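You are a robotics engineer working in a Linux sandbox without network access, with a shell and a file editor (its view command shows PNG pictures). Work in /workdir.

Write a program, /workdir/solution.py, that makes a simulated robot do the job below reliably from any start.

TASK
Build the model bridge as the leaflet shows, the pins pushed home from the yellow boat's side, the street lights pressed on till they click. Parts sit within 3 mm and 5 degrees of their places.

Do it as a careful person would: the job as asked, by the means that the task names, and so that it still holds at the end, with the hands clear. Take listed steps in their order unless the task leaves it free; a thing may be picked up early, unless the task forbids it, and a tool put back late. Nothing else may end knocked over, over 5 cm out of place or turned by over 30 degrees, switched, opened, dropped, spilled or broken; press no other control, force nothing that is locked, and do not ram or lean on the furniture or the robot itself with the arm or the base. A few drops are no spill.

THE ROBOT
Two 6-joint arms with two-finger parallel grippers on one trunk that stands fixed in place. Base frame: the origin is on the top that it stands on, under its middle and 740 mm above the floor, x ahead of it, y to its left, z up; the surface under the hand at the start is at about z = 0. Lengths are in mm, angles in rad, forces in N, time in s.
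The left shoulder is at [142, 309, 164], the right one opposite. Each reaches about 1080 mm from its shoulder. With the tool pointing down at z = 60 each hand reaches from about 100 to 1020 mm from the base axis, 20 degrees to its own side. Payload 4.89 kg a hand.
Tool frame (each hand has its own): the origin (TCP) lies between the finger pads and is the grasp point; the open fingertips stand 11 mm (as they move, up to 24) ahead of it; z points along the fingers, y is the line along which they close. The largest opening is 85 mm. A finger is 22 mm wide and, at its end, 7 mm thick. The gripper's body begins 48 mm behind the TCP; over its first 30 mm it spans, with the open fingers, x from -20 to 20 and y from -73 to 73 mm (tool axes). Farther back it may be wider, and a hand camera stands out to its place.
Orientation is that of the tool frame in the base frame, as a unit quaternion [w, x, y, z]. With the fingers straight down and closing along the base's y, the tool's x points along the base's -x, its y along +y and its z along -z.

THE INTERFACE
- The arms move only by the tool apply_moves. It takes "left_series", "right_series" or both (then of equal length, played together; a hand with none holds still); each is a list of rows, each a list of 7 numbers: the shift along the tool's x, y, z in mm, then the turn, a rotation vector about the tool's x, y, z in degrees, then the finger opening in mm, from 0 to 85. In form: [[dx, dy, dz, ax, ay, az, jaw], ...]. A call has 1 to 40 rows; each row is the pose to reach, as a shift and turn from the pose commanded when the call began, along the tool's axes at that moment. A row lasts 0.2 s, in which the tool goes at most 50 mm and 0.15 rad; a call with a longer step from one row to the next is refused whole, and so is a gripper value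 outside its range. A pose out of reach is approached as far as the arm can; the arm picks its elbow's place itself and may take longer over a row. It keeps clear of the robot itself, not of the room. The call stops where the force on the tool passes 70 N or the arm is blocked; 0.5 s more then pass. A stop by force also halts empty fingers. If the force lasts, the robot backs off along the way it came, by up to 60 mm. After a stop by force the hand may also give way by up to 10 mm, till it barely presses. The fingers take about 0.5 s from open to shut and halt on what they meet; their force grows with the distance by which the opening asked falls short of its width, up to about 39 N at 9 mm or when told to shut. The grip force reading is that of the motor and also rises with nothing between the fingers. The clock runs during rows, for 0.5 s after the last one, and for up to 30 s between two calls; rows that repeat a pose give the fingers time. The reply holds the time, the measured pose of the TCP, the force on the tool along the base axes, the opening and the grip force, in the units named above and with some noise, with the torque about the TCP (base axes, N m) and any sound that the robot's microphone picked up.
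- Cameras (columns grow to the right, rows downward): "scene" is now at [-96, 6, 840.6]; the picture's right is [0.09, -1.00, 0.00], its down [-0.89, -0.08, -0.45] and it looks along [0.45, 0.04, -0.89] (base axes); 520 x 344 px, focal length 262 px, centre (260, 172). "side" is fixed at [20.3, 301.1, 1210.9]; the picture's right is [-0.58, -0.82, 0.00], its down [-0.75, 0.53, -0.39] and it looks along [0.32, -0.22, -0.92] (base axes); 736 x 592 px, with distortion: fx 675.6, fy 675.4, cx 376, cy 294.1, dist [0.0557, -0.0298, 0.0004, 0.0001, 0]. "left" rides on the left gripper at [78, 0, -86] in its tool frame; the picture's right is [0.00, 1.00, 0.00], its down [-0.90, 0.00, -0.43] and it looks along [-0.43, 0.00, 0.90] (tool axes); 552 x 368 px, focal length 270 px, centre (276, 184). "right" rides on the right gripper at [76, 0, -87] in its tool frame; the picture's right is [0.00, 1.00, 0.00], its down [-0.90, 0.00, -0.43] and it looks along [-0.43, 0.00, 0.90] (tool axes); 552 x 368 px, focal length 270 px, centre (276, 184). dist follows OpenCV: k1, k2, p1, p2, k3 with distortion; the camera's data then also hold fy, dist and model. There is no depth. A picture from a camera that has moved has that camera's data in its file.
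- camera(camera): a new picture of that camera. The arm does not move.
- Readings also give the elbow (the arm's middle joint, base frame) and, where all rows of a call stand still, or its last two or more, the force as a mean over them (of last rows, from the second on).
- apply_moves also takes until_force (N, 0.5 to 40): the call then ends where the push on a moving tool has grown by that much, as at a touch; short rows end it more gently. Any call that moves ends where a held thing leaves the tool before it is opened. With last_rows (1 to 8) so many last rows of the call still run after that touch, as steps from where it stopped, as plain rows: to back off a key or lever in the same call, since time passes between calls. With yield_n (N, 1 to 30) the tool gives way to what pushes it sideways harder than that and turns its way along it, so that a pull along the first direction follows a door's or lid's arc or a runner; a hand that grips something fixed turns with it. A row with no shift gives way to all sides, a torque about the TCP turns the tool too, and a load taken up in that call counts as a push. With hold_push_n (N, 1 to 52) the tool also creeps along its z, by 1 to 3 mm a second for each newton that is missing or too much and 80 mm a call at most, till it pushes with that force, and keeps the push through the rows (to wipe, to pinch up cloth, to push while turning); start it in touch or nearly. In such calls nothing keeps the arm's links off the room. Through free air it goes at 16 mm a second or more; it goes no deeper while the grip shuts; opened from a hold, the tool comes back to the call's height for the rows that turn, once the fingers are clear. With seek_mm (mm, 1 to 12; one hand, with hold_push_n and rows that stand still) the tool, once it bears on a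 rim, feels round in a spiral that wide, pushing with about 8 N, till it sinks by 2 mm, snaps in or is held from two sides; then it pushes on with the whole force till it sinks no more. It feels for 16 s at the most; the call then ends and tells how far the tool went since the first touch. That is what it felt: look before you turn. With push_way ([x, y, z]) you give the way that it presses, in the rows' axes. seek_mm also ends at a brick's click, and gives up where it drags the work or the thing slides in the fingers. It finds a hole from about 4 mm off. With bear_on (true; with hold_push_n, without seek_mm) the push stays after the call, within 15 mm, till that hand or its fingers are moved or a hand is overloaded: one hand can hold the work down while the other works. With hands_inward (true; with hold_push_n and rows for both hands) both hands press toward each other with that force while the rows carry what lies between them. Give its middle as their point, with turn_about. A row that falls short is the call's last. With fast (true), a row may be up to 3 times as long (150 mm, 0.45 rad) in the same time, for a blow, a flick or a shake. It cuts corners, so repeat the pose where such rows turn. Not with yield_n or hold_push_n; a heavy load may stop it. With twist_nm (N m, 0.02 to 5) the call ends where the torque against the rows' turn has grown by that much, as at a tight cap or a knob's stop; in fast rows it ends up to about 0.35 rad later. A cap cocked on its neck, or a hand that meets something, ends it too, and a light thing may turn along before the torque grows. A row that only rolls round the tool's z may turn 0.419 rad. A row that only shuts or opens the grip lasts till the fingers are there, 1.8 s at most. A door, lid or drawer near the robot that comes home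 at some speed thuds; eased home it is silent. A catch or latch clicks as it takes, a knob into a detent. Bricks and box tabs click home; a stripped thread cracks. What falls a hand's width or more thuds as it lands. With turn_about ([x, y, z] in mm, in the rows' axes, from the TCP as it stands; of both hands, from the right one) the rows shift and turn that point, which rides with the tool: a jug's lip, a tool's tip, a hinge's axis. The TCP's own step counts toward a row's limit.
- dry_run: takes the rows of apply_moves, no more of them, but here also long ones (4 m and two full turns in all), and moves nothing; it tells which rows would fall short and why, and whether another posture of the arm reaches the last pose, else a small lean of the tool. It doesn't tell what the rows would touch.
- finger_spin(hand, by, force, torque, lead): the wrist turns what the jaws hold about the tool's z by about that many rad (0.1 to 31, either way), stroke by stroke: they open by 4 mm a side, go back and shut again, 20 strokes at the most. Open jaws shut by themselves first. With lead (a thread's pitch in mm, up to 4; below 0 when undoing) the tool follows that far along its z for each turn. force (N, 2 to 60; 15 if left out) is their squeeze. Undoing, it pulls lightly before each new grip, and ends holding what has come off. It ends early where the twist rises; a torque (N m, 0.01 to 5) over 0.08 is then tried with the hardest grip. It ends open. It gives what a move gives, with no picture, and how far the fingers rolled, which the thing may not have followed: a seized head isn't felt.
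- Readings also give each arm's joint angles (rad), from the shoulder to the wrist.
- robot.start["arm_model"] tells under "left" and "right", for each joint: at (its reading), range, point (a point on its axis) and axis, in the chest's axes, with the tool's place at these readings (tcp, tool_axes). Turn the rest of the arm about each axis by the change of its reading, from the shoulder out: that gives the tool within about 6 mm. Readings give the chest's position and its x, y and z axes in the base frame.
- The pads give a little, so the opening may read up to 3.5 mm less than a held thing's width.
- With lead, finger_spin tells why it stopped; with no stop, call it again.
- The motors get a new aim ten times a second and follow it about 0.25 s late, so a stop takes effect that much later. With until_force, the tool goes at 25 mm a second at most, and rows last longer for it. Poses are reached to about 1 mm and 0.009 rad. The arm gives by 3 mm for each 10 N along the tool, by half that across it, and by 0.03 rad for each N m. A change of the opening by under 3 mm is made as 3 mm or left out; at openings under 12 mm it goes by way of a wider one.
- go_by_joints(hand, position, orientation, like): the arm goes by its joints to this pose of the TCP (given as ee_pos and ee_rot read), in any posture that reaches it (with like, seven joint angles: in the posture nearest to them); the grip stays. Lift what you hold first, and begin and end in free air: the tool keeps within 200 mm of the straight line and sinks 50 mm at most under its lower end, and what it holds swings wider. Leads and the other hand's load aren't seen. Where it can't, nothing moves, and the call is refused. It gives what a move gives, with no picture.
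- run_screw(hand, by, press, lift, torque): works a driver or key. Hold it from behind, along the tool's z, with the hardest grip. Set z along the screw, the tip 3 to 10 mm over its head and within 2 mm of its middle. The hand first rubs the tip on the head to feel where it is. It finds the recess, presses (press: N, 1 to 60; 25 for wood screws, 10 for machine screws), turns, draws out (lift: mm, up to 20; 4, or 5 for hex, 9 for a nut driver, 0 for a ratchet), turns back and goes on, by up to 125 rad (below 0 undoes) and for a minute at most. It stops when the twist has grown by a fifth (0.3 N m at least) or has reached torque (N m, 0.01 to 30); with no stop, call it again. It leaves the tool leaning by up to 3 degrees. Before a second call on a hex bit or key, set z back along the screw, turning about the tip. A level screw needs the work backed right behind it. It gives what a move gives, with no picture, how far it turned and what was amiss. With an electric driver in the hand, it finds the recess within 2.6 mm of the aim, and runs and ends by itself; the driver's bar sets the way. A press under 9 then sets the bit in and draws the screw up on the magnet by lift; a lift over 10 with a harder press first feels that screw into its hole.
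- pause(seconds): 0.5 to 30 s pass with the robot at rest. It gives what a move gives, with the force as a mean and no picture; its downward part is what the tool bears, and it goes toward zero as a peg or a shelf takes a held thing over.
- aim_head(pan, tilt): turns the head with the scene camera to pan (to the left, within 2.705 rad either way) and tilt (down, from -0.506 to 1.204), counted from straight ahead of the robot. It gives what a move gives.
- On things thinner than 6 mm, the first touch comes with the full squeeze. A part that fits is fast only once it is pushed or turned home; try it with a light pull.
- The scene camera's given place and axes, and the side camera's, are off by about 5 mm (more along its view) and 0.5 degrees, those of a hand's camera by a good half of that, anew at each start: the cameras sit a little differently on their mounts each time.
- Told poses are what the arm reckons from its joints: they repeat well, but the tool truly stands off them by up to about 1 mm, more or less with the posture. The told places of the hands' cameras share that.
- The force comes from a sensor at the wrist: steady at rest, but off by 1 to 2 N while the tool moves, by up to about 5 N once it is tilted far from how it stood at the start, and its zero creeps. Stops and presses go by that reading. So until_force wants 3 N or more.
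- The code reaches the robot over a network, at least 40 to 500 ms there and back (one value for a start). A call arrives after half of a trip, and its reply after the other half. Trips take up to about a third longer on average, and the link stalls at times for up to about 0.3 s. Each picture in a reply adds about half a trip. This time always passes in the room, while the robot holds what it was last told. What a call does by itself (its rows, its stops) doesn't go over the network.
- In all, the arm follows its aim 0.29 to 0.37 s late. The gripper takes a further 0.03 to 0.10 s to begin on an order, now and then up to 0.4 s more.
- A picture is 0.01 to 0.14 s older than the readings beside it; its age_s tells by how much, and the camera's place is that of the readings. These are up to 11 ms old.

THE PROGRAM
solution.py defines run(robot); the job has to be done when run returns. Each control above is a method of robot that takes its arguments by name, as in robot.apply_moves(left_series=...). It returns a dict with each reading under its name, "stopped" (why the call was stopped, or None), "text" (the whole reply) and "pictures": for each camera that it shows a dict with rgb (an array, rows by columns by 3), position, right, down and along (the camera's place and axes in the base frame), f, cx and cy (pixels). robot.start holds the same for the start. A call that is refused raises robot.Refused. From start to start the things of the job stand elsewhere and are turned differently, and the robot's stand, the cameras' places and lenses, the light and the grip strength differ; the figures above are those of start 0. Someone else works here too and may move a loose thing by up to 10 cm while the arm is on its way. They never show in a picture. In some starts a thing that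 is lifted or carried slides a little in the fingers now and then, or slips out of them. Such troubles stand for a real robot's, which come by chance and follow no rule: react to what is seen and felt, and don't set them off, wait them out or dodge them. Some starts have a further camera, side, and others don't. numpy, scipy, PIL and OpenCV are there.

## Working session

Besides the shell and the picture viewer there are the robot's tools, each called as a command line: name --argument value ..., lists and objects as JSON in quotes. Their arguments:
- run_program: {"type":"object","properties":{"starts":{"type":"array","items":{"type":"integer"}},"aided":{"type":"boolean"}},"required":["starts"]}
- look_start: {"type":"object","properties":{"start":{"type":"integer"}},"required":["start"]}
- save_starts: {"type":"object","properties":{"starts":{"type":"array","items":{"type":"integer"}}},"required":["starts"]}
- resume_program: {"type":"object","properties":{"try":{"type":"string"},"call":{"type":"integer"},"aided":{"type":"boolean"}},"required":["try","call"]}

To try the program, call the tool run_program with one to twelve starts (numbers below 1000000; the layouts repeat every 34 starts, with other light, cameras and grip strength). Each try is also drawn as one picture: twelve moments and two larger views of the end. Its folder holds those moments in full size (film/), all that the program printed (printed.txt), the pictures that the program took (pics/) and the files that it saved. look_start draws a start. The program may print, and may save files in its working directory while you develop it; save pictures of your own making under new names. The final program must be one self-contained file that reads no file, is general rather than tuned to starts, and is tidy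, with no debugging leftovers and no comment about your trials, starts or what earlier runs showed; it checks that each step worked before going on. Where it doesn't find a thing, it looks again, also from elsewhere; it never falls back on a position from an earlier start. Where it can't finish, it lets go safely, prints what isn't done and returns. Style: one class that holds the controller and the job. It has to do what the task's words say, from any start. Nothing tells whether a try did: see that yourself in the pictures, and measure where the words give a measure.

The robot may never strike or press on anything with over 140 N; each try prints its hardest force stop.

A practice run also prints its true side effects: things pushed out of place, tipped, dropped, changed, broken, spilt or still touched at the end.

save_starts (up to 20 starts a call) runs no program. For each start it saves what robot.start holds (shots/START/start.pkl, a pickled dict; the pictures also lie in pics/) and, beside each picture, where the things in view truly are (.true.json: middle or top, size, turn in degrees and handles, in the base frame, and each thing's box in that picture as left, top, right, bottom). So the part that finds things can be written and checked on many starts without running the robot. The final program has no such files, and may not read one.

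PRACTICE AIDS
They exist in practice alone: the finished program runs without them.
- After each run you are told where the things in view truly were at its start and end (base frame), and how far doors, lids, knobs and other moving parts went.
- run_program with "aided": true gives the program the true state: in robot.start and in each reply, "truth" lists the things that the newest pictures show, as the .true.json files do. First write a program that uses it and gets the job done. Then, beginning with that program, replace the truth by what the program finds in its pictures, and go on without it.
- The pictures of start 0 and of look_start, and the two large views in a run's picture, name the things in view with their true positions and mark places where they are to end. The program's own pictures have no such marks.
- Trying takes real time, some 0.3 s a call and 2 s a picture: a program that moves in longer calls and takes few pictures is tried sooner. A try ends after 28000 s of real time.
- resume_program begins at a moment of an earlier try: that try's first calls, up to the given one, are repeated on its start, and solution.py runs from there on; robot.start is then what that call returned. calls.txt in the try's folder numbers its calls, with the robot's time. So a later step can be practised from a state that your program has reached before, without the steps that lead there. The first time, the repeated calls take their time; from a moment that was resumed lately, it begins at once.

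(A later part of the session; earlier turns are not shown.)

```bash
cd /workdir && sed -n 1,420p solution.py
```

```text
"""Builds the model bridge of the leaflet with two arms.

The hand cameras are calibrated on the printed base plate. Things are found by their colour and
measured by fitting their edges. Grasps and paths are planned against a model of the scene, parts
are seated by feel, and each one is checked by sight before the next is begun.

Lengths are in mm. Poses are 4 x 4 matrices. The plate's frame lies on the table under its middle,
with x pointing away from the yellow boat and y along the road.
"""
import itertools
from contextlib import suppress
from functools import lru_cache
from types import SimpleNamespace as Record

import cv2
import numpy as np
from scipy.spatial import ConvexHull
from scipy.spatial.transform import Rotation

X, Y, Z = np.eye(3)


# ---------------------------------------------------------------------------------------- geometry

def pose(x=0.0, y=0.0, z=0.0, rx=0.0, ry=0.0, rz=0.0):
    """A turn about x, y and z (degrees, in this order), followed by a shift."""
    result = np.eye(4)
    if rx or ry or rz:
        result[:3, :3] = Rotation.from_euler("xyz", [rx, ry, rz], degrees=True).as_matrix()
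    result[:3, 3] = x, y, z
    return result


def twist(change):
    """The pose for a shift and a rotation vector (rad), given as six numbers."""
    result = pose(*change[:3])
    result[:3, :3] = cv2.Rodrigues(np.asarray(change[3:6], float))[0]
    return result


def inverse(frame):
    result = np.eye(4)
    result[:3, :3] = frame[:3, :3].T
    result[:3, 3] = -frame[:3, 3] @ frame[:3, :3]
    return result


def carry(frame, points):
    return np.asarray(points) @ frame[:3, :3].T + frame[:3, 3]


def unit(vectors):
    return vectors / (np.linalg.norm(vectors, axis=-1, keepdims=True) + 1e-12)


def turn_of(frame):
    return Rotation.from_matrix(frame[..., :3, :3]).as_rotvec()


def angle_of(frame):
    return np.linalg.norm(turn_of(frame), axis=-1)


def agree(first, second, slack):
    """Whether two poses lie within some mm, and as many hundredths of a radian, of each other."""
    return np.linalg.norm((first - second)[:3, 3]) < slack and angle_of(inverse(first) @ second) < slack / 100


def nudged(frame, pivot, change):
    """A pose after a small shift and turn along the outer axes, about one of its own points."""
    centre = carry(frame, pivot)
    return pose(*centre) @ twist(change) @ pose(*-centre) @ frame


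def line(start, end, step=35.0):
    """The poses of a straight move, without the first."""
    shift, turn = end[:3, 3] - start[:3, 3], turn_of(inverse(start) @ end)
    count = int(max(np.linalg.norm(shift) / step, np.linalg.norm(turn) / 0.12)) + 1
    return np.array([pose(*shift * share) @ start @ twist([0, 0, 0, *turn * share])
                     for share in np.arange(1, count + 1) / count])


def thinned(points, cell):
    return points[np.sort(np.unique(np.floor(points[:, :3] / cell), axis=0, return_index=True)[1])]


def lattice(xs, ys, step, z=0.0):
    return np.stack(np.broadcast_arrays(np.arange(*xs, step)[:, None], np.arange(*ys, step), float(z)), axis=-1)


def box(xs, ys, zs):
    return np.array(list(itertools.product(xs, ys, zs)), float)


def prism(profile, axis, ends):
    return np.array([np.insert(np.array(corner, float), axis, end) for corner in profile for end in ends])


def circle(radius, a=0.0, b=0.0, sides=16):
    angles = (np.arange(sides) + 0.5) * 2 * np.pi / sides
    return np.c_[a + radius * np.cos(angles), b + radius * np.sin(angles)]


def turned(axis, *rings):
    """The corners of a turned piece, from rings given as (place along the axis, radius)."""
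    return np.vstack([prism(circle(radius * 1.005), axis, [at]) for at, radius in rings])


def bar(start, end, width):
    side = unit(np.subtract(end, start))[::-1] * [width / 2, -width / 2]
    return [start + side, start - side, end - side, end + side]


def stroke(profile, axis, at, facing=1, closed=False):
    """Lines drawn on a face, as (start, end, the face's normal)."""
    points = prism(profile, axis, [at])
    ends = np.roll(points, -1, axis=0) if closed else points[1:]
    return [(a, b, np.eye(3)[axis] * facing) for a, b in zip(points, ends)]


def make_shape(pieces, lines=(), spacing=3.0, bevel=0.0):
    """A shape made of convex pieces, each (colour, corners), with samples of its edges and skin."""
    planes, edges, skin, colours = [], [], [], []
    chance = np.random.default_rng(0)

    def sample_edge(a, b, normals, widths, sharp):
        count = max(1, round(np.linalg.norm(b - a) / spacing))
        for share in (np.arange(count) + 0.5) / count:
            edges.append([*(a + share * (b - a)), *unit(b - a), *normals[0], *normals[1], *widths, sharp])

    for colour, corners in pieces:
        hull = ConvexHull(corners)
        planes.append(np.unique(hull.equations.round(5) + 0.0, axis=0))
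        for face, triangle in enumerate(hull.simplices):
            a, b, c = corners[triangle]
            count = int(np.linalg.norm(np.cross(b - a, c - a)) / (8 * spacing ** 2) + chance.random())
            skin += [[*point, *hull.equations[face, :3]] for point in chance.dirichlet([1] * 3, count) @ [a, b, c]]
            colours += [colour] * count
            for opposite, other in enumerate(hull.neighbors[face]):
                pair = hull.equations[[face, other]]
                bend = pair[0, :3] @ pair[1, :3]
                if other > face and bend < 0.9999:
                    a, b = corners[np.delete(triangle, opposite)]
                    away = np.linalg.norm(np.cross(corners - a, unit(b - a)), axis=1)
                    widths = [away[abs(corners @ plane[:3] + plane[3]) < 1e-3].max() for plane in pair]
                    sample_edge(a, b, pair[:, :3], widths, bend < 0.8)
    for a, b, normal in lines:
        sample_edge(a, b, [normal, normal], [20, 20], True)

    corners = np.vstack([piece for _, piece in pieces])
    middle = (corners.min(0) + corners.max(0)) / 2
    shape = Record(pieces=pieces, corners=corners, middle=middle, planes=np.vstack(planes).astype(np.float32),
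                   firsts=np.cumsum([0] + [len(group) for group in planes[:-1]]), bevel=bevel,
                   radius=np.linalg.norm(corners - middle, axis=1).max())
    edges, skin = np.array(edges), np.array(skin)
    across = 0.3 * (edges[:, 6:9] - edges[:, 9:12])
    seam = np.minimum(distance_to(shape, edges[:, :3] + across), distance_to(shape, edges[:, :3] - across)) < -0.05
    outside = distance_to(shape, skin[:, :3] + 0.3 * skin[:, 3:]) > 0
    shape.edges, shape.skin, shape.colours = edges[~seam], skin[outside], np.array(colours)[outside]
    return shape


def distance_to(shape, points):
    """A lower bound of each point's distance from a shape, in the shape's frame; negative inside."""
    heights = shape.planes[:, :3] @ np.asarray(points, np.float32).T + shape.planes[:, 3:]
    return np.min([group.max(0) for group in np.split(heights, shape.firsts[1:])], axis=0)


def blocked_by(shape, eye, points, swell):
    """Which sight lines from an eye to points pass through a shape that is swollen by some mm."""
    normals, offsets = shape.planes[:, :3], shape.planes[:, 3:] - np.float32(swell)
    near = normals @ np.asarray(eye, np.float32)[:, None] + offsets
    far = normals @ np.asarray(points, np.float32).T + offsets
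    crossing = np.abs(near) / np.maximum(np.sign(near) * (near - far), 1e-6)
    enter, leave = np.where(near > 0, crossing, 0), np.where(near > 0, 1, np.minimum(crossing, 1))
    groups = zip(np.split(enter, shape.firsts[1:]), np.split(leave, shape.firsts[1:]))
    return np.any([a.max(0) < b.min(0) for a, b in groups], axis=0)


# ----------------------------------------------------------------------------------------- the kit

PLATE_TOP = 16.0
SIDES = (-1, 1)


def plate_shape():
    """Its edges are those of its print, drawn with the darker side on their left."""
    top, rim, end = PLATE_TOP, 73.0, 218.0
    bank = np.array([(rim, 104.7), (0, 113.5), (-rim, 100.5)])
    meadow = np.array([(-36, end), (-rim, end), (-rim, 113.6), (0, 126.7), (rim, 117.9), (rim, end), (36, end)])
    hull = [(-56.9, -17.5), (-56.9, -48.9), (-70.6, -30.6), (-70.6, 34.9), (-56.9, 48.8), (-56.9, 22.2)]
    cabin = [(-56.9, 22.2), (-46.8, 22.2), (-46.8, -17.5), (-56.9, -17.5)]
    paths = [bank, -bank, meadow, -meadow, hull, cabin, [-bank[2], bank[0]], [bank[2], (-rim, 45)],
             [(-rim, -45), -bank[0]]]
    pieces = [("ground", box((-75, 75), (-220, 220), (0, top - 0.5))),
              ("print", prism([*bank, *-bank], 2, (top - 0.5, top))),
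              ("yellow", prism(hull, 2, (top - 0.5, top))), ("white", prism(cabin, 2, (top - 0.5, top)))]
    for b in SIDES:
        pieces += [("print", prism(b * meadow, 2, (top - 0.5, top))),
                   ("grey", box((-31, 31), (b * 212.7, b * 218), (top, top + 3)))]
        for a in SIDES:
            pieces.append(("grey", box((a * 25.8, a * 32), (b * 125, b * 213), (top, top + 6))))
            pieces += [("", turned(2, (top, 4), (top + high, 4)) + (a * x, b * y, 0))
                       for x, y, high in ((16, 95, 13), (57, 172, 10))]
    shape = make_shape(pieces, [mark for path in paths for mark in stroke(path, 2, top)], spacing=4.0)
    shape.edges = shape.edges[(shape.edges[:, 6:9] == shape.edges[:, 9:12]).all(1)]
    return shape


def pier_shape():
    pieces = [("grey", box((-47, 47), (-16, 16), (0, 26))), ("", turned(2, (26, 4), (36, 4), (38, 2.8)))]
    cheek = np.array([(34.2, 26), (47, 26), (47, 48), (36.2, 48), (34.2, 44)])
    pieces += [("grey", prism(cheek * (side, 1), 1, (-16, 16))) for side in SIDES]
    holes = [mark for side in SIDES for mark in stroke(circle(4.5, side * 16), 2, 26, closed=True)]
    return make_shape(pieces, holes, bevel=0.2)


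def dashes(middles, length, height, slope=0.0):
    """The outlines of a road's centre line."""
    dash = np.array(bar((0, -length / 2), (0, length / 2), 2.6))
    marks = [np.array([(x, y, height + slope * y) for x, y in dash + (0, at)]) for at in middles]
    return [(a, b, unit(Z - slope * Y)) for mark in marks for a, b in zip(mark, np.roll(mark, 1, axis=0))]


def deck_shape():
    holes = [mark for side in SIDES for mark in stroke(circle(5, 0, side * 95), 2, 18, closed=True)]
    return make_shape([("black", box((-25, 25), (-111, 111), (0, 18)))], holes + dashes(range(-64, 65, 32), 18.4, 18))


def truss_shape():
    spans = [((-124, 124), (6, 26)), ((-78, 78), (0, 6)), ((-88, 88), (73, 82))]
    pieces, holes = [], []
    for s in SIDES:
        spans += [((s * 112, s * 124), (0, 6)), ((s * 7.5, s * 60.5), (82, 88)), ((s * 75.5, s * 88), (82, 88))]
        joints = np.array([(118, 22), (80, 76), (40, 22), (0, 76)]) * (s, 1)
        pieces += [("red", prism(bar(a, b, 8), 0, (-4, 4))) for a, b in zip(joints, joints[1:])]
        holes += [mark for y in (-46, 0, 46) for mark in stroke(circle(5, y, 15), 0, s * 4, s, closed=True)]
    return make_shape(pieces + [("red", box((-4, 4), ys, zs)) for ys, zs in spans], holes, spacing=4.0)


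def pin_shape():
    return make_shape([("yellow", turned(0, (-20, 9), (0, 9))), ("", turned(0, (0, 4), (70, 4), (73, 2.5)))],
                      stroke(circle(4.1), 0, 0, closed=True), spacing=2.0, bevel=0.33)


def brace_shape():
    feet = [("white", box(xs, (-7, 7), (0, 5))) for xs in ((-45, -34.5), (-24.8, 24.8), (34.5, 45))]
    return make_shape(feet + [("white", box((-45, 45), (-7, 7), (5, 18)))], spacing=2.5)


def ramp_shape():
    return make_shape([("black", prism([(-50, 0), (50, 0), (50, 3), (-50, 44)], 0, (-25, 25)))],
                      dashes((-29.7, 0, 29.7), 17, 23.5, -0.41), bevel=0.2)


def light_shape():
    pieces = [("green", (0, 10.45), (15.5, 10.45), (22.3, 4.8)), ("green", (22.3, 3.35), (69, 3.35)),
              ("", (69, 6.35), (80.7, 7.05)), ("green", (80.7, 9.55), (88, 2))]
    return make_shape([(colour, turned(2, *rings)) for colour, *rings in pieces], spacing=2.0)


def leaflet_shape():
    return make_shape([("paper", prism([(0, 2), (3, 0), (151, 257), (148, 259)], 1, (-209, 209))),
                       ("paper", box((3, 196), (-209, 209), (0, 2))),
                       ("paper", prism([(60, 2), (196, 2), (120, 200)], 1, (-130, 130)))], spacing=12.0)


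def rack_shape():
    blocks = [("", box(xs, (side * 49, side * 71), (0, 28))) for side in SIDES
              for xs in ((-45, -29), (-19, 19), (29, 45))]
    return make_shape(blocks + [("", box((side * 12, side * 36), (-71, 71), (0, 7.5))) for side in SIDES], spacing=5.0)


def cradle_shape():
    lands = [("", box((-28, 28), ys, (9, 15))) for ys in ((-65, -51), (-41, -5), (5, 41), (51, 65))]
    return make_shape(lands + [("", box((-28, 28), (-65, 65), (0, 9)))])


def flat_pattern(xs, ys, z, step, coloured):
    """Probes on a level area: +1 where it should show a thing's colour and -1 where not."""
    return np.array([[x, y, z, *Z, 1 if coloured(x, y) else -1] for x, y, _ in lattice(xs, ys, step).reshape(-1, 3)])


def fingertip(gap):
    """How far the fingertips stand ahead of the TCP at an opening."""
    return np.sqrt(57.5 ** 2 - (gap / 2 - 5.6) ** 2) - 33.1


@lru_cache(maxsize=None)
def gripper_shape(gap):
    half, tip = gap / 2, fingertip(gap)
    knuckle = np.array([57 + 0.085 * gap, -64 - 0.27 * gap])
    pieces = [("", prism([(-22, -48), (22, -48), (42, -83), (38, -105), (-38, -105), (-42, -83)], 0, (-13, 13))),
              ("", turned(2, (-160, 38), (-100, 38))), ("", box((-58, -30), (-17, 17), (-122, -83)))]
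    for side in SIDES:
        flip = np.array([side, 1])
        joint, heel = np.array([half + 7.5, tip - 44.5]), np.array([half + 24, tip - 50])
        pieces += [("pad", box((-11, 11), (side * half, side * (half + 7)), (tip - 37.5, tip))),
                   ("", box((-7.5, 7.5), (side * (half + 7), side * (half + 13.5)), (tip - 38, tip - 6))),
                   ("", box((-13.5, 13.5), (side * (half + 1.5), side * (half + 15)), (tip - 52, tip - 37.5))),
                   ("", prism(bar(joint * flip, np.array([13.2, -80]) * flip, 12), 0, (-18.5, 18.5))),
                   ("", prism(bar(joint * flip, heel * flip, 13), 0, (-7, 7))),
                   ("", prism(np.vstack([circle(7.5, *end * flip, 8) for end in (heel, knuckle)]), 0, (-11, 11)))]
    return make_shape(pieces, spacing=6.0)


def pad_edges():
    """Samples of the edges of the wide open finger pads, in the tool's frame."""
    lines = np.array([((-10.8, 42.7, -26), (-10.8, 42.7, 9)), ((-9, 42.7, 11.15), (9, 42.7, 11.15)),
                      ((10.8, 44.3, -25), (10.8, 44.3, 9)), ((10.8, 49.55, -25), (10.8, 49.55, -2))])
    return np.array([[*point, *unit(b - a), 0] for side in SIDES for a, b in lines * (1, side, 1)
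                     for point in np.linspace(a, b, 10)])


@lru_cache(maxsize=None)
def hand_points(gap):
    """Points all over the gripper and its camera, in the tool's frame."""
    camera = make_shape([("", box((66, 104), (-17, 17), (-120, -80))), ("", box((35, 70), (-12, 12), (-135, -105)))],
                        spacing=6.0)
    shapes = gripper_shape(gap), camera
    tips = np.vstack([corners for colour, corners in shapes[0].pieces if colour == "pad"])
    rest = np.vstack([part[:, :3] for shape in shapes for part in (shape.corners, shape.edges, shape.skin)])
    return np.vstack([tips, thinned(rest[rest[:, 2] > -30], 5), thinned(rest[rest[:, 2] <= -30], 11)])


def make_kind(name, shape, colour, rests=((0, 0, 0),), falls=(), mark=None, probes=None, **more):
    """A kind of thing. Its rests, each (turn about x, turn about y, height), are the ways it is laid out.
    Its falls, each (turn about x, turn about y), are other ways in which it can lie on the table."""
    if probes is None:
        skin = np.random.default_rng(0).permutation(shape.skin[shape.colours == colour])
        probes = np.insert(skin[:240], 6, 1, axis=1)
    focus = (probes[:, :3].min(0) + probes[:, :3].max(0)) / 2

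    def lying(rx, ry, height=0):
        turn = pose(rx=rx, ry=ry)
        return pose(*-carry(turn, focus)[:2], height - carry(turn, shape.corners)[:, 2].min()) @ turn

    return Record(**{"name": name, "shape": shape, "colour": colour, "probes": probes, "focus": focus,
                     "mark": mark, "marks": shape.skin[shape.colours == str(mark), :3],
                     "rests": [lying(*rest) for rest in rests], "falls": [lying(*fall) for fall in falls],
                     "upright": lying(*rests[0][:2]), "twins": [pose(), pose(rz=180)], "lookalikes": [0], "axis": None,
                     "way": -Z, "slant": 0.0, "enough": 3.0, "proud": 2.3, "feelers": (X, Y), **more})


def make_grasp(frame, width, cost, skew=0):
    """With a skew, the fingers enter at that angle to a thin part, and turn it into line as they shut."""
    corner = min(carry(frame, [(11 * side, 0, fingertip(width)) for side in SIDES]), key=lambda point: point[2])
    return Record(frame=frame, width=width, cost=cost, skew=skew, entry=pose(*corner, rz=skew) @ pose(*-corner) @ frame)


def make_grasps(width, sites, tilts, reaches, flip_cost=0.0):
    """Tool poses in a part's frame. The fingers come down on a site, given as (cost, pose), close along its y
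    and reach so far below it. Earlier reaches are liked better. Unless flipped, the camera is toward -x."""
    grasps = []
    for (rank, site), tilt, (order, reach), flip in itertools.product(sites, tilts, enumerate(reaches), (0, 180)):
        depth = (reach - 11 * abs(np.sin(np.radians(tilt)))) / np.cos(np.radians(tilt))
        frame = site @ pose(ry=180 - tilt) @ pose(z=depth - fingertip(width), rz=flip)
        grasps.append(make_grasp(frame, width, rank + 0.7 * order + flip_cost * bool(flip)))
    return grasps


def askew(grasps):
    return [make_grasp(grasp.frame, grasp.width, grasp.cost + abs(skew) / 6, skew)
            for grasp in grasps for skew in (-20, 20, -32, 32)]


def clears_part(shape, grasp):
    """Whether the hand, shut or open, touches the part only with its pads."""
    return all(distance_to(shape, carry(grasp.frame, hand_points(grasp.width + wider))).min() > least
               for wider, least in ((0, -1), (9, 1), (16, 1)))


def make_scenery():
    foot = flat_pattern((-21, 190), (-231, 232), 0, 14, lambda x, y: x > 0 and abs(y) < 209)
    grooves = flat_pattern((-24, 25), (-60, 61), 13, 4, lambda x, y: abs((y + 23) % 46 - 23) < 5)
    grooves[:, 6] -= grooves[:, 6].mean()
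    return [make_kind("plate", plate_shape(), "print", mark="yellow", lookalikes=(0, 180)),
            make_kind("leaflet", leaflet_shape(), "paper", probes=foot),
            make_kind("cradle", cradle_shape(), "shade", probes=grooves), make_kind("rack", rack_shape(), "")]


def make_kit():
    """The kinds of parts in the leaflet's order, with their places on the plate. A part goes in along its
    way, and meets the others over the last mm of it, its lead; it enters farther out by its slant. If it
    sticks before it is near enough, it is tried a little aside along its feelers. In the end it may stand
    proud by so much. Round parts have an axis. The last grasps of each kind serve to set it up after a fall."""
    tilts, steep, slanting = (0, -15, 15, -30, 30, -45, 45, -55, 55), (0, -15, 15, -30, 30), (0, -45, 45)
    round_about = [pose(rz=turn) for turn in range(0, 360, 30)]
    struts = [pose(0, 20 * a, 49, rx=36.5 * a) @ pose(ry=90 * b) for a in SIDES for b in SIDES]
    pier = make_kind(
        "pier", pier_shape(), "grey", falls=[(0, 90), (90, 0), (180, 0)], lead=13,
        places=[pose(0, y, 16) for y in (-95, 95)],
        grasps=make_grasps(32, [(abs(x) / 15, pose(x, 0, 15)) for x in (0, -14, 14, -28, 28)], tilts, (10, 3))
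        + make_grasps(13, [(4, pose(x, 0, 40, rz=90)) for x in (-40.6, 40.6)], tilts, (11,))
        + make_grasps(32, [(abs(x) / 15, pose(x, 0, 13, rx=180)) for x in (0, -28, 28)], slanting, (10,))
        + make_grasps(26, [(0, pose(19 * a, 0, 13, rx=90 * b)) for a in SIDES for b in SIDES], (0,), (5,)))
    deck = make_kind(
        "deck", deck_shape(), "black", falls=[(90, 0), (180, 0)], lead=11, places=[pose(0, 0, 42)], feelers=(Y, X),
        grasps=make_grasps(50, [(abs(y) / 15, pose(0, y, 10, rz=90)) for y in (0, -20, 20)], tilts, (7, 3))
        + make_grasps(50, [(0, pose(0, 0, 8, rx=180, rz=90))], slanting, (7,)))
    truss = make_kind(
        "truss", truss_shape(), "red", [(0, 0, 8)], falls=[(0, 0), (0, 90)], lead=24, slant=0.7,
        places=[pose(x, 0, 36) for x in (29.6, -29.6)],
        grasps=make_grasps(8, [(abs(y) / 20, pose(0, y, 78, rz=90)) for y in (0, -25, 25)], tilts, (12,))
        + [grasp for tilt, x in ((0, 0), (-45, -13), (45, 13), (-55, -19), (55, 19))
           for grasp in make_grasps(8, [(3, strut @ pose(x)) for strut in struts], (tilt,), (2.6,))])
    pin = make_kind(
        "pin", pin_shape(), "yellow", [(0, 4.1, 0), (0, 0, 4.1)], lead=73, way=X, axis=X, enough=2.0, proud=1.7,
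        twins=[pose()], lookalikes=range(0, 360, 5), places=[pose(-33.6, y, 51) for y in (-46, 0, 46)], feelers=(Z, Y),
        grasps=make_grasps(18, [(0, pose(-15))], (20, 30, 40), (7.2,), flip_cost=1.5)
        + make_grasps(18, [(1, pose(-15))], (11,), (7.2,), flip_cost=2.5)
        + make_grasps(18, [(0, pose(-10))], steep + (-45, -55), (7.2,))
        + [grasp for tilt, corner in ((0, 0), (-30, -10), (30, 10), (-50, -12), (50, 12)) for grasp in
           make_grasps(8, [(3, pose(x + corner)) for x in (16, 32, 48)], (tilt,), (3.3,))
           + make_grasps(18, [(7, pose(corner - 10, rx=15 * side)) for side in SIDES], (tilt,), (4.2, 2.8))]
        + askew(grasp for s in SIDES for grasp in make_grasps(18, [(0, pose(8 * s - 10))], (50 * s,), (7.2,))
                + make_grasps(8, [(1, pose(12 * s + x)) for x in (20, 48)], (50 * s,), (3.3,))))
    brace = make_kind(
        "brace", brace_shape(), "white", falls=[(0, 90), (90, 0), (180, 0)], lead=10,
        places=[pose(0, y, 114) for y in (-68, 0, 68)], enough=2.5,
```

```bash
cd /workdir && sed -n 420,860p solution.py
```

```text
        places=[pose(0, y, 114) for y in (-68, 0, 68)], enough=2.5,
        grasps=make_grasps(14, [(abs(x) / 12, pose(x, 0, 10)) for x in (0, -8, 8, -30, 30)], tilts, (7, 3))
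        + make_grasps(14, [(abs(x) / 30, pose(x, 0, 8, rx=180)) for x in (0, -25, 25)], slanting, (7,))
        + make_grasps(18, [(abs(x) / 30, pose(x, 0, 9, rx=90 * s)) for x in (0, -12, 12) for s in SIDES],
                      slanting, (5,))
        + askew(make_grasps(14, [(1, pose(x, 0, 10)) for x in (-12, 12)], (-45, 45), (7,))))
    ramp = make_kind(
        "ramp", ramp_shape(), "black", falls=[(90, 0), (0, 90), (0, -90), (202.3, 0)], lead=6, twins=[pose()],
        places=[pose(rz=turn) @ pose(0, 161.3, 16) for turn in (0, 180)], enough=2.0,
        grasps=make_grasps(50, [(abs(y + 12) / 12, pose(0, y, min(19, 17 - y / 4), rz=90)) for y in (-12, -2, -32, 18)],
                           tilts, (9,))
        + make_grasps(50, [(0, pose(0, -14, 13, rx=-202.3) @ pose(rz=90))], (0, -56, 56), (9,))
        + make_grasps(31, [(0, pose(0, -12, 15.6, ry=90 * s) @ pose(rz=-90)) for s in SIDES], (0, 45), (7,)))
    light = make_kind(
        "street light", light_shape(), "green", falls=[(0, 90.8)], lead=10, axis=Z, twins=round_about,
        places=[pose(x, y, 16) for x in (-57, 57) for y in (-172, 172)],
        grasps=make_grasps(21, [(0, turn @ pose(3, 0, 11)) for turn in round_about], (35, 45, 55), (8.3,))
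        + make_grasps(21, [(1, pose(0.3, 0, 11))], (45,), (8.3,))
        + make_grasps(21, [(0, pose(0, 0, 8, ry=-90))], steep, (8,)))
    kit = [pier, deck, truss, pin, brace, ramp, light]
    for kind in kit:
        kind.grasps = [grasp for grasp in kind.grasps if clears_part(kind.shape, grasp)]
    return kit


def way_in(kind, place, side=1):
    """The poses by which a part nears its place. A ramp barely fits between the trusses, so it slides in with
    one corner first, eases that truss aside, and then turns straight."""
    if kind.name != "ramp":
        return np.array([pose(*-kind.way * (kind.lead + 12)) @ place])
    side = -side * np.sign(place[0, 0])
    return np.array([place @ pose(side * (25 - aside), out - 50, 10, rz=-side * turn) @ pose(-25 * side, 50)
                     for aside, out, turn in ((3.5, 21, 8), (3.5, 9, 8), (0.3, 9, 8), (0, 9, 0), (0, 0.7, 0))])


def levelled(kind, frame):
    """A pose in which a round part is turned about its own axis as it is in its rests."""
    if kind.axis is None:
        return frame
    return max((frame @ twist([0, 0, 0, *kind.axis * turn]) for turn in np.radians(range(360))),
               key=lambda rolled: rolled[2, 2] - rolled[2, 0])


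# ---------------------------------------------------------------------------------------- the arms

HANDS = ("left", "right")
OTHER = {"left": "right", "right": "left"}
MIRROR = {"left": -1, "right": 1}
JOINT_LIMITS = np.radians([(-165, -90, 10, -62, 20, -170), (165, 105, 158.5, 268, 160, 170)])
TRUNK_BALLS = 18
FOREARM_BALLS = 27
HEAD_POST = np.array([(0, 0, z, 55) for z in (0, 35, 70)] + [(x, 0, 95, 42) for x in (0, -45, -90, -135)]
                     + [(-70, 0, z, 34) for z in range(200, 400, 35)]
                     + [(-135, 0, z, 42) for z in range(140, 840, 50)], float)
BALL = turned(2, (-1, 0.2), (-0.6, 0.85), (0, 1.05), (0.6, 0.85), (1, 0.2))


def shoulder(hand):
    return np.array([60, -420 * MIRROR[hand], 164.0])


def posture(hand, tools):
    """The joint angles for tool poses; a row is NaN where the arm cannot take the pose."""
    sign, forward, across = MIRROR[hand], tools[:, :3, 2], tools[:, :3, 0]
    wrist = tools[:, :3, 3] - 242 * forward - shoulder(hand)
    with np.errstate(invalid="ignore"):
        heading = np.arctan2(wrist[:, 1], wrist[:, 0]) - sign * np.arcsin(134 / np.hypot(wrist[:, 0], wrist[:, 1]))
        outward = np.c_[np.cos(heading), np.sin(heading), np.zeros(len(tools))]
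        link = unit(np.cross(forward, np.cross(Z, outward)))
        out, up = np.sum((wrist - 100 * link) * outward, axis=1), wrist[:, 2] - 100 * link[:, 2]
        elbow = np.arccos((out ** 2 + up ** 2 - 425 ** 2 - 392 ** 2) / (2 * 425 * 392))
    lift = np.arctan2(out, up) - np.arctan2(392 * np.sin(elbow), 425 + 392 * np.cos(elbow))
    pitch = np.arctan2(-link[:, 2], np.sum(link * outward, axis=1))
    sway = np.arccos(np.clip(sign * np.sum(forward * np.cross(Z, outward), axis=1), -1, 1))
    roll = sign * np.arctan2(np.sum(np.cross(across, link) * forward, axis=1), -np.sum(link * across, axis=1))
    angles = np.c_[np.angle(np.exp(1j * sign * heading)), lift, elbow, lift + elbow - pitch, sway, roll]
    angles[~((angles > JOINT_LIMITS[0]) & (angles < JOINT_LIMITS[1])).all(1)] = np.nan
    return angles


def arm_at(hand, angles):
    """The tool poses for rows of joint angles, and balls (x, y, z, radius) that cover the arm."""
    sign = MIRROR[hand]
    heading, lift, bend, turn, sway, roll = angles.T[:, :, None]
    outward = np.cos(heading) * X + np.sin(sign * heading) * Y
    inward = sign * np.cross(Z, outward)
    base = np.tile(shoulder(hand), (len(angles), 1))
    elbow = base + 425 * (np.sin(lift) * outward + np.cos(lift) * Z)
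    cuff = elbow + 392 * (np.sin(lift + bend) * outward + np.cos(lift + bend) * Z)
    link = np.cos(lift + bend - turn) * outward - np.sin(lift + bend - turn) * Z
    wrist = cuff + 134 * inward + 100 * link
    forward = np.cos(sway) * inward + np.sin(sway) * sign * np.cross(inward, link)
    across = -np.cos(roll) * link - np.sin(sign * roll) * np.cross(forward, link)
    tools = np.tile(np.eye(4), (len(angles), 1, 1))
    tools[:, :3] = np.stack([across, np.cross(forward, across), forward, wrist + 242 * forward], axis=2)
    limbs = [(base - 94 * Z, base, 1, 81), (base - 140 * Z, base + 20 * Z, 5, 64),
             (base + 50 * inward, base + 150 * inward, 3, 65),
             (base + 138 * inward, elbow + 138 * inward, 9, 52), (elbow + 7 * inward, cuff + 7 * inward, 9, 40),
             (cuff - 13 * inward, cuff + 127 * inward, 5, 40), (wrist - 120 * link, wrist, 4, 40),
             (wrist - 20 * forward, wrist + 90 * forward, 4, 40)]
    return tools, np.concatenate([np.insert(np.linspace(a, b, count, axis=1), 3, radius, axis=2)
                                  for a, b, count, radius in limbs], axis=1)


def gap_between(first, second):
    """The least distance between two sets of balls, for each row of them."""
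    a, b = first[..., :3], second[..., :3].swapaxes(-1, -2)
    squares = np.sum(a ** 2, axis=-1, keepdims=True) - 2 * a @ b + np.sum(b ** 2, axis=-2, keepdims=True)
    return (np.sqrt(np.abs(squares)) - first[..., 3:] - second[..., None, :, 3]).min(axis=(-1, -2))


def swing(hand, start, end):
    """The poses of a move by the joints that keeps to an even slope, or None."""
    first, last = posture(hand, np.array([start, end]))
    if np.isnan(first + last).any():
        return None
    tools = arm_at(hand, np.linspace(first, last, 400))[0]
    tools[:, 2, 3] = np.linspace(start[2, 3], end[2, 3], 400)
    steps = np.linalg.inv(tools[:-1]) @ tools[1:]
    rows = np.cumsum(np.maximum(np.linalg.norm(steps[:, :3, 3], axis=1) / 35, angle_of(steps) / 0.11))
    count = int(rows[-1]) + 1
    return tools[1:][np.searchsorted(rows, rows[-1] * (np.arange(1, count + 1) / count))]


def way_up(tool):
    """The shift that lifts a part clear. Beside the foot of an arm it leans away from that."""
    away = min(((tool[:3, 3] - shoulder(hand)) * (1, 1, 0) for hand in HANDS), key=np.linalg.norm)
    return LIFT * (Z + 0.6 * unit(away) * (np.linalg.norm(away) < 150))


def overhead(hand, x, y, z, turn):
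    """A pose with the fingers down, given for the left hand and mirrored for the right."""
    return pose(x, -MIRROR[hand] * y, z, ry=180, rz=-MIRROR[hand] * turn)


SIDEWAYS = 1080.0
MARGINS = (25.0, 18.0)
ON_TABLE = (10, 10, 0, 0, 0, 0.2)
ANYHOW = (6, 6, 6, 0.12, 0.12, 0.12)
FEELERS = 1.3 * np.array([(0, 0), (1, 0), (-1, 0), (0, 1), (0, -1),
                          (1, 1), (-1, -1), (1, -1), (-1, 1), (2, 0), (-2, 0)])
HOVER = 45.0
LIFT = 40.0
FOLDED = (325, 280, 400, 0)
PARKED = (-240, 425, 400, -155)
PARKED_BALLS = {hand: arm_at(hand, posture(hand, overhead(hand, *PARKED)[None]))[1][0] for hand in HANDS}
SURVEY = [(380, 400, 320, 110), (520, 450, 320, 0), (360, 390, 300, -130), (480, 150, 320, 0), (330, 170, 240, -90),
          (250, 0, 240, 0), (330, -100, 240, 90), (170, 150, 300, 40)]


class BridgeBuilder:
    """Holds the controller and the job. A step that does not work out raises RuntimeError."""

    def __init__(self, robot):
        self.robot = robot
        self.reading = robot.start
        self.aim = {hand: self.tool(hand) for hand in HANDS}
        self.jaw = {hand: 85.0 for hand in HANDS}
        self.mounts = {hand: [] for hand in HANDS}
        self.mount_error = {hand: np.eye(4) for hand in HANDS}
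        self.wood = {}
        self.table = None
        self.plate_lost = False
        self.setbacks = 0
        self.margin = MARGINS[0]
        self.chance = np.random.default_rng(0)
        self.kit = make_kit()
        self.plate, self.leaflet, self.cradle, self.rack = scenery = [*map(self.new_thing, make_scenery())]
        self.parts = [self.new_thing(kind) for kind in self.kit for _ in kind.places]
        self.things = scenery + self.parts

    @staticmethod
    def new_thing(kind):
        return Record(kind=kind, shape=kind.shape, pose=None, hand=None, grasp=None, place=None, failed=[],
                      width=0.0, hard_to_see=False, fallen=False, clicked=False)

    def known(self, apart_from=()):
        return [thing for thing in self.things
                if thing.pose is not None and not any(thing is other for other in apart_from)]

    def loose(self):
        return [part for part in self.parts if part.pose is not None and part.place is None]

    def held(self, hand):
        return next((part for part in self.parts if part.hand == hand), None)

    # -------------------------------------------------------------------------- readings and moves

    def tool(self, hand):
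        result = pose(*self.reading[hand + "_ee_pos"])
        result[:3, :3] = Rotation.from_quat(np.roll(self.reading[hand + "_ee_rot"], -1)).as_matrix()
        return result

    def gap(self, hand):
        return float(np.clip(self.reading[hand + "_finger_gap"], 0, 85))

    def force(self, hand):
        return np.array(self.reading[hand + "_wrist_force"])

    def balls(self, hand):
        return arm_at(hand, np.delete(self.reading[hand + "_joint angles"], 2)[None])[1][0]

    def send(self, hand, poses, **options):
        """Plays poses as rows and tells whether they ran to the end."""
        for first in range(0, len(poses), 24):
            steps = inverse(self.aim[hand]) @ np.array(poses[first:first + 24])
            rows = np.c_[steps[:, :3, 3], np.degrees(turn_of(steps)), np.full(len(steps), self.jaw[hand])]
            start, before = self.aim[hand], self.tool(hand)
            try:
                self.reading = self.robot.apply_moves(**{hand + "_series": rows.tolist()}, **options)
            except self.robot.Refused as refusal:
                raise RuntimeError(f"a move was refused: {refusal}") from refusal
            stopped, went = self.reading["stopped"] or "", (self.tool(hand) - before)[:3, 3]
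            self.aim[hand] = start @ twist([*steps[-1, :3, 3], *turn_of(steps[-1])])
            load = self.held(hand)
            if load and any(sound in self.reading["text"] for sound in ("snap", "click")):
                load.clicked = True
            if load and (self.gap(hand) < load.width - 5 or "left the tool" in stopped):
                self.aim[hand] = self.tool(hand)
                load.hand, load.pose, load.fallen = None, self.tool(hand) @ inverse(load.grasp), True
                raise RuntimeError(f"the {load.kind.name} slipped out of the fingers")
            if "hold_push_n" in options:
                self.aim[hand] = pose(*went) @ start
            elif stopped and "until_force" in options:
                way = unit(self.aim[hand][:3, 3] - start[:3, 3])
                self.aim[hand] = pose(*way * (went @ way)) @ start
                return False
            elif stopped or "out of reach" in self.reading["text"] and not agree(self.tool(hand), self.aim[hand], 4):
                self.aim[hand] = self.tool(hand)
                raise RuntimeError(f"the {hand} arm did not get where it was sent")
        return True

    def slide(self, hand, goal, step=35.0, rest=0, **options):
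        """Moves straight to a pose, allowing for how far the tool now stands off its aim."""
        poses = line(self.aim[hand], goal @ inverse(self.tool(hand)) @ self.aim[hand], step)
        return self.send(hand, [*poses] + [poses[-1]] * rest, **options)

    def shift(self, hand, by, step=35.0, rest=0, **options):
        return self.slide(hand, pose(*by) @ self.tool(hand), step, rest, **options)

    def settle(self, hand, goal):
        for _ in range(3):
            if agree(self.tool(hand), goal, 0.55):
                break
            self.slide(hand, goal, step=10.0, rest=1)

    def set_jaw(self, hand, opening):
        self.jaw[hand] = float(min(opening, 85))
        self.send(hand, [self.aim[hand]] * 3)

    def room(self, hand, tools, gap, load=None, apart_from=(), other_arm=None):
        """How much room, up to 30 mm, the arm, the hand and its load have at each of these tool poses. They keep a
        margin from the robot itself. The other arm is taken to be parked, unless its balls are given."""
        angles = posture(hand, tools)
        if np.isnan(angles).any():
            return np.full(len(tools), -np.inf)
        balls = arm_at(hand, angles)[1].astype(np.float32)
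        points = hand_points(round(gap))
        if load is not None:
            corners = thinned(np.vstack([load.shape.corners, load.shape.edges[:, :3]]), 6)
            points, apart_from = np.vstack([points, carry(inverse(load.grasp), corners)]), [*apart_from, load]
        points = np.insert(points @ tools[:, :3, :3].swapaxes(1, 2) + tools[:, None, :3, 3], 3, 0, axis=2)
        probes = np.concatenate([points.astype(np.float32), balls[:, TRUNK_BALLS:]], axis=1)
        few = np.concatenate([probes[:, :16], probes[:, 16:points.shape[1]:4 if len(tools) > 5 else 1]], axis=1)
        others = np.float32([*HEAD_POST, *(PARKED_BALLS[OTHER[hand]] if other_arm is None else other_arm)])
        wall = self.table[0][1] if self.table else np.inf
        result = np.min([gap_between(few, balls[:, :FOREARM_BALLS]), gap_between(few, others),
                         gap_between(balls[:, FOREARM_BALLS:], balls[:, :TRUNK_BALLS]),
                         gap_between(balls, others), wall - (probes[..., 0] + probes[..., 3]).max(1),
                         SIDEWAYS - (abs(probes[..., 1]) + probes[..., 3]).max(1)], axis=0) - self.margin
        result = np.minimum(np.minimum(result, 30), 5 * (probes[..., 2] - probes[..., 3]).min(1) - 5)
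        for thing in self.known(apart_from):
            local = carry(inverse(thing.pose).astype(np.float32), probes[..., :3])
            outside = np.abs(local - thing.shape.middle) - np.ptp(thing.shape.corners, axis=0) / 2
            near = np.maximum(np.maximum(outside[..., 0], outside[..., 1]), outside[..., 2]) < 1.3 * probes[..., 3] + 30
            if near.any():
                distances = distance_to(thing.shape, local[near]) - 1.3 * probes[near][:, 3]
                np.minimum.at(result, np.nonzero(near)[0], distances)
        return np.where(self.may_head(hand, angles[:, 0]), result, -np.inf)

    def may_head(self, hand, headings):
        """Which headings an arm can turn to without sweeping its shoulder's housing into a tall part nearby."""
        allowed, now = np.full(len(headings), True), self.reading[hand + "_joint angles"][0]
        for part in self.loose():
            tops = carry(part.pose, part.shape.corners) - shoulder(hand)
            tops = tops[(tops[:, 2] > -90) & (np.linalg.norm(tops[:, :2], axis=1) < 212)]
            if len(tops) and part.hand is None:
                x, y, _ = tops.mean(0)
                clash = np.arctan2(-x, MIRROR[hand] * y)
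                allowed &= np.sign(now - clash) * (headings - clash) > min(70 / np.hypot(x, y), abs(now - clash) - 0.02)
        return allowed

    def route(self, hand, goal, opening):
        """The lowest clear way to a pose, in two legs: up, and then across and down with a new opening."""
        load, other_arm = self.held(hand), self.balls(OTHER[hand])
        start, gaps = self.aim[hand], (self.gap(hand), opening or self.gap(hand))

        def room(tools, gap=max(gaps)):
            return -np.inf if tools is None else self.room(hand, np.array(tools), gap, load, (), other_arm).min()

        def rise(end, gap, height):
            least = min(room([end], gap) - 2, 8)
            outward = unit((end[:3, 3] - shoulder(hand)) * (1, 1, 0))
            for away in (0 * Z, -60 * end[:3, 2], 80 * outward + 30 * Z, -150 * end[:3, 2]):
                backed = pose(*away) @ end
                tools = [end, *line(end, backed), *line(backed, pose(z=max(0, height - backed[2, 3])) @ backed)]
                if room(tools, gap) > least:
                    return tools

        if room([goal], gaps[1]) < -8:
            raise RuntimeError(f"there is no room for the {hand} arm")
        if np.linalg.norm((goal - start)[:2, 3]) < 25 and room(line(start, goal)) > min(room([start, goal]) - 2, 8):
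            return [start], [*line(start, goal)]
        for height in np.arange(max(min(start[2, 3], goal[2, 3]), 60 if load else 160), 480, 25):
            up, down = rise(start, gaps[0], height), rise(goal, gaps[1], height)
            if up is None or down is None:
                continue
            across = swing(hand, up[-1], down[-1])
            if room(across) > 18:
                return up, [*across, *down[::-1]]
        trees = [[start]], [[goal]]
        for attempt in range(600):
            tree, other = trees[attempt % 2], trees[1 - attempt % 2]
            branch, meeting = (side[-1 - int(self.chance.exponential(4)) % len(side)] for side in (tree, other))
            change = self.chance.normal((0, 0, 0.2 * (380 - branch[-1][2, 3]), 0, 0, 0), (55, 55, 40, 0.15, 0.15, 0.3))
            leg = swing(hand, branch[-1], nudged(branch[-1], 0 * Z, change))
            if room(leg) > min(room(branch[-1:]) - 0.5, 14):
                tree.append([*branch, *leg])
                link = swing(hand, leg[-1], meeting[-1])
                if room(link) > 14:
                    return [start], [*tree[-1], *link, *meeting[::-1]][::-1 if attempt % 2 else 1]
        raise RuntimeError(f"there is no clear way for the {hand} arm")

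    def travel(self, hand, goal, above=0.0, opening=None):
        """Goes to a pose through free air, or only as far as the way stays above a height."""
        self.aim[hand][:3, 3] = self.tool(hand)[:3, 3]
        up, onward = self.route(hand, goal, opening)
        while len(onward) > 1 and onward[-1][2, 3] < above:
            onward.pop()
        if opening and opening != self.jaw[hand]:
            self.send(hand, up)
            up, self.jaw[hand] = [], float(min(opening, 85))
        self.send(hand, up + onward + onward[-1:] * 2)

    def is_parked(self, hand):
        return self.reading[hand + "_joint angles"][0] > np.radians(140)

    def park(self, hand):
        """Swings an arm out of the way. It goes round by the inside, which keeps its shoulder off the table."""
        if not self.is_parked(hand):
            self.travel(hand, overhead(hand, *FOLDED))
            self.travel(hand, overhead(hand, *PARKED))

    def use(self, hand):
        self.park(OTHER[hand])
        if self.is_parked(hand):
            self.travel(hand, overhead(hand, *FOLDED))

    # ------------------------------------------------------------------------------------- sight

    def look(self, hand):
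        picture = self.robot.camera(camera=hand)["pictures"][hand]
        told = pose(*picture["position"])
        axes = np.transpose([picture[axis] for axis in ("right", "down", "along")])
        told[:3, :3] = Rotation.from_matrix(axes).as_matrix()
        self.mounts[hand].append(inverse(self.tool(hand)) @ told)
        return Record(hand=hand, image=picture["rgb"].astype(np.float32), colours=None, f=picture["f"],
                      centre=np.array([picture["cx"], picture["cy"]]) - 0.5, told=told,
                      tool=told @ inverse(np.mean(self.mounts[hand], axis=0)), gap=self.gap(hand),
                      balls=np.vstack([HEAD_POST, self.balls(OTHER[hand]), self.balls(hand)[:FOREARM_BALLS]]))

    def eye(self, view):
        """Where the camera of a view truly stood."""
        return view.told @ self.mount_error[view.hand]

    @staticmethod
    def pixels(view, points):
        """Columns and rows of points that are given in the camera's frame."""
        return view.f * points[..., :2] / np.maximum(points[..., 2:], 1.0) + view.centre

    def in_sight(self, view, points, apart_from=()):
        """Which points lie in the picture and are not hidden by the robot or by a known thing."""
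        eye = self.eye(view)
        spots = self.pixels(view, carry(inverse(eye), points))
        seen = ((spots > 3) & (spots < np.array(view.image.shape[1::-1]) - 4)).all(1)
        origin = eye[:3, 3]
        lengths = np.linalg.norm(points - origin, axis=1)
        rays = (points - origin) / lengths[:, None]

        def passes(centre, radius):
            along = rays @ (centre - origin)
            nearest = np.clip(along, 0, lengths)
            return seen & (np.sum((centre - origin) ** 2) - 2 * nearest * along + nearest ** 2 < radius ** 2)

        for ball in view.balls:
            seen &= ~passes(ball[:3], ball[3] + 4)
        solids = [(gripper_shape(round(view.gap)), view.tool)]
        solids += [(thing.shape, self.pose_in(view, thing)) for thing in self.known(apart_from)]
        for shape, frame in solids:
            near = np.flatnonzero(passes(carry(frame, shape.middle), shape.radius + 2))
            if len(near):
                back, ends = inverse(frame), points[near] - 4 * rays[near]
                seen[near[blocked_by(shape, carry(back, origin), carry(back, ends), 1.0)]] = False
        return seen

    @staticmethod
    def pose_in(view, thing):
        return view.tool @ inverse(thing.grasp) if thing.hand == view.hand else thing.pose

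    def outline(self, view, thing, frame):
        """The samples of a thing's edges that a view should show if the thing had this pose."""
        shape, edges = thing.shape, thing.shape.edges
        eye = carry(inverse(frame), self.eye(view)[:3, 3])
        rays = eye - edges[:, :3]
        scale = view.f / np.sum(rays ** 2, axis=1)
        first = np.sum(rays * edges[:, 6:9], axis=1) * edges[:, 12] * scale
        second = np.sum(rays * edges[:, 9:12], axis=1) * edges[:, 13] * scale
        edges = edges[(first * second < 0) | ((np.minimum(first, second) > 3.5) & (edges[:, 14] > 0))]
        edges = edges[~blocked_by(shape, eye, edges[:, :3], -0.15)]
        normals = edges[:, 6:9], edges[:, 9:12]
        edges[:, :3] -= shape.bevel * np.add(*normals) * np.linalg.norm(np.cross(*normals), axis=1, keepdims=True) ** 2
        return np.insert(edges[self.in_sight(view, carry(frame, edges[:, :3]), [thing]), :6], 6, thing is self.plate, 1)

    def find_edges(self, view, samples, frame, window):
        """Searches across each edge sample (posed in the camera's frame) for the picture's edges.
        In a wide search for the plate's print, mere light and shade on wood do not count."""
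        points = carry(frame, samples[:, :3])
        spots = self.pixels(view, points)
        along = self.pixels(view, points + samples[:, 3:6] @ frame[:3, :3].T * points[:, 2:] / view.f) - spots
        length, along = np.minimum(np.linalg.norm(along, axis=1), 1), unit(along)
        across = along[:, ::-1] * (-1, 1)
        steps = np.arange(-2 * window - 3, 2 * window + 4) / 2
        grid = spots[:, None] + steps[:, None] * across[:, None]
        profile = sum(cv2.remap(view.image, (grid + shift * along[:, None]).astype(np.float32), None, cv2.INTER_CUBIC,
                                borderMode=cv2.BORDER_REPLICATE) for shift in (-1.2, 0, 1.2)) / 3
        rising = (profile[:, 5:-1, 0] > profile[:, 1:-5, 0]) | (samples[:, 6:] == 0)
        if window > 4:
            wood = unit(self.wood[view.hand])
            profile -= samples[:, None, 6:] * (profile @ wood)[..., None] * wood
        slope = np.linalg.norm(profile[:, 4:] + profile[:, 3:-1] - profile[:, 1:-3] - profile[:, :-4], axis=2) / 3
        before, here, after, steps = slope[:, :-2], slope[:, 1:-1], slope[:, 2:], steps[3:-3]
```

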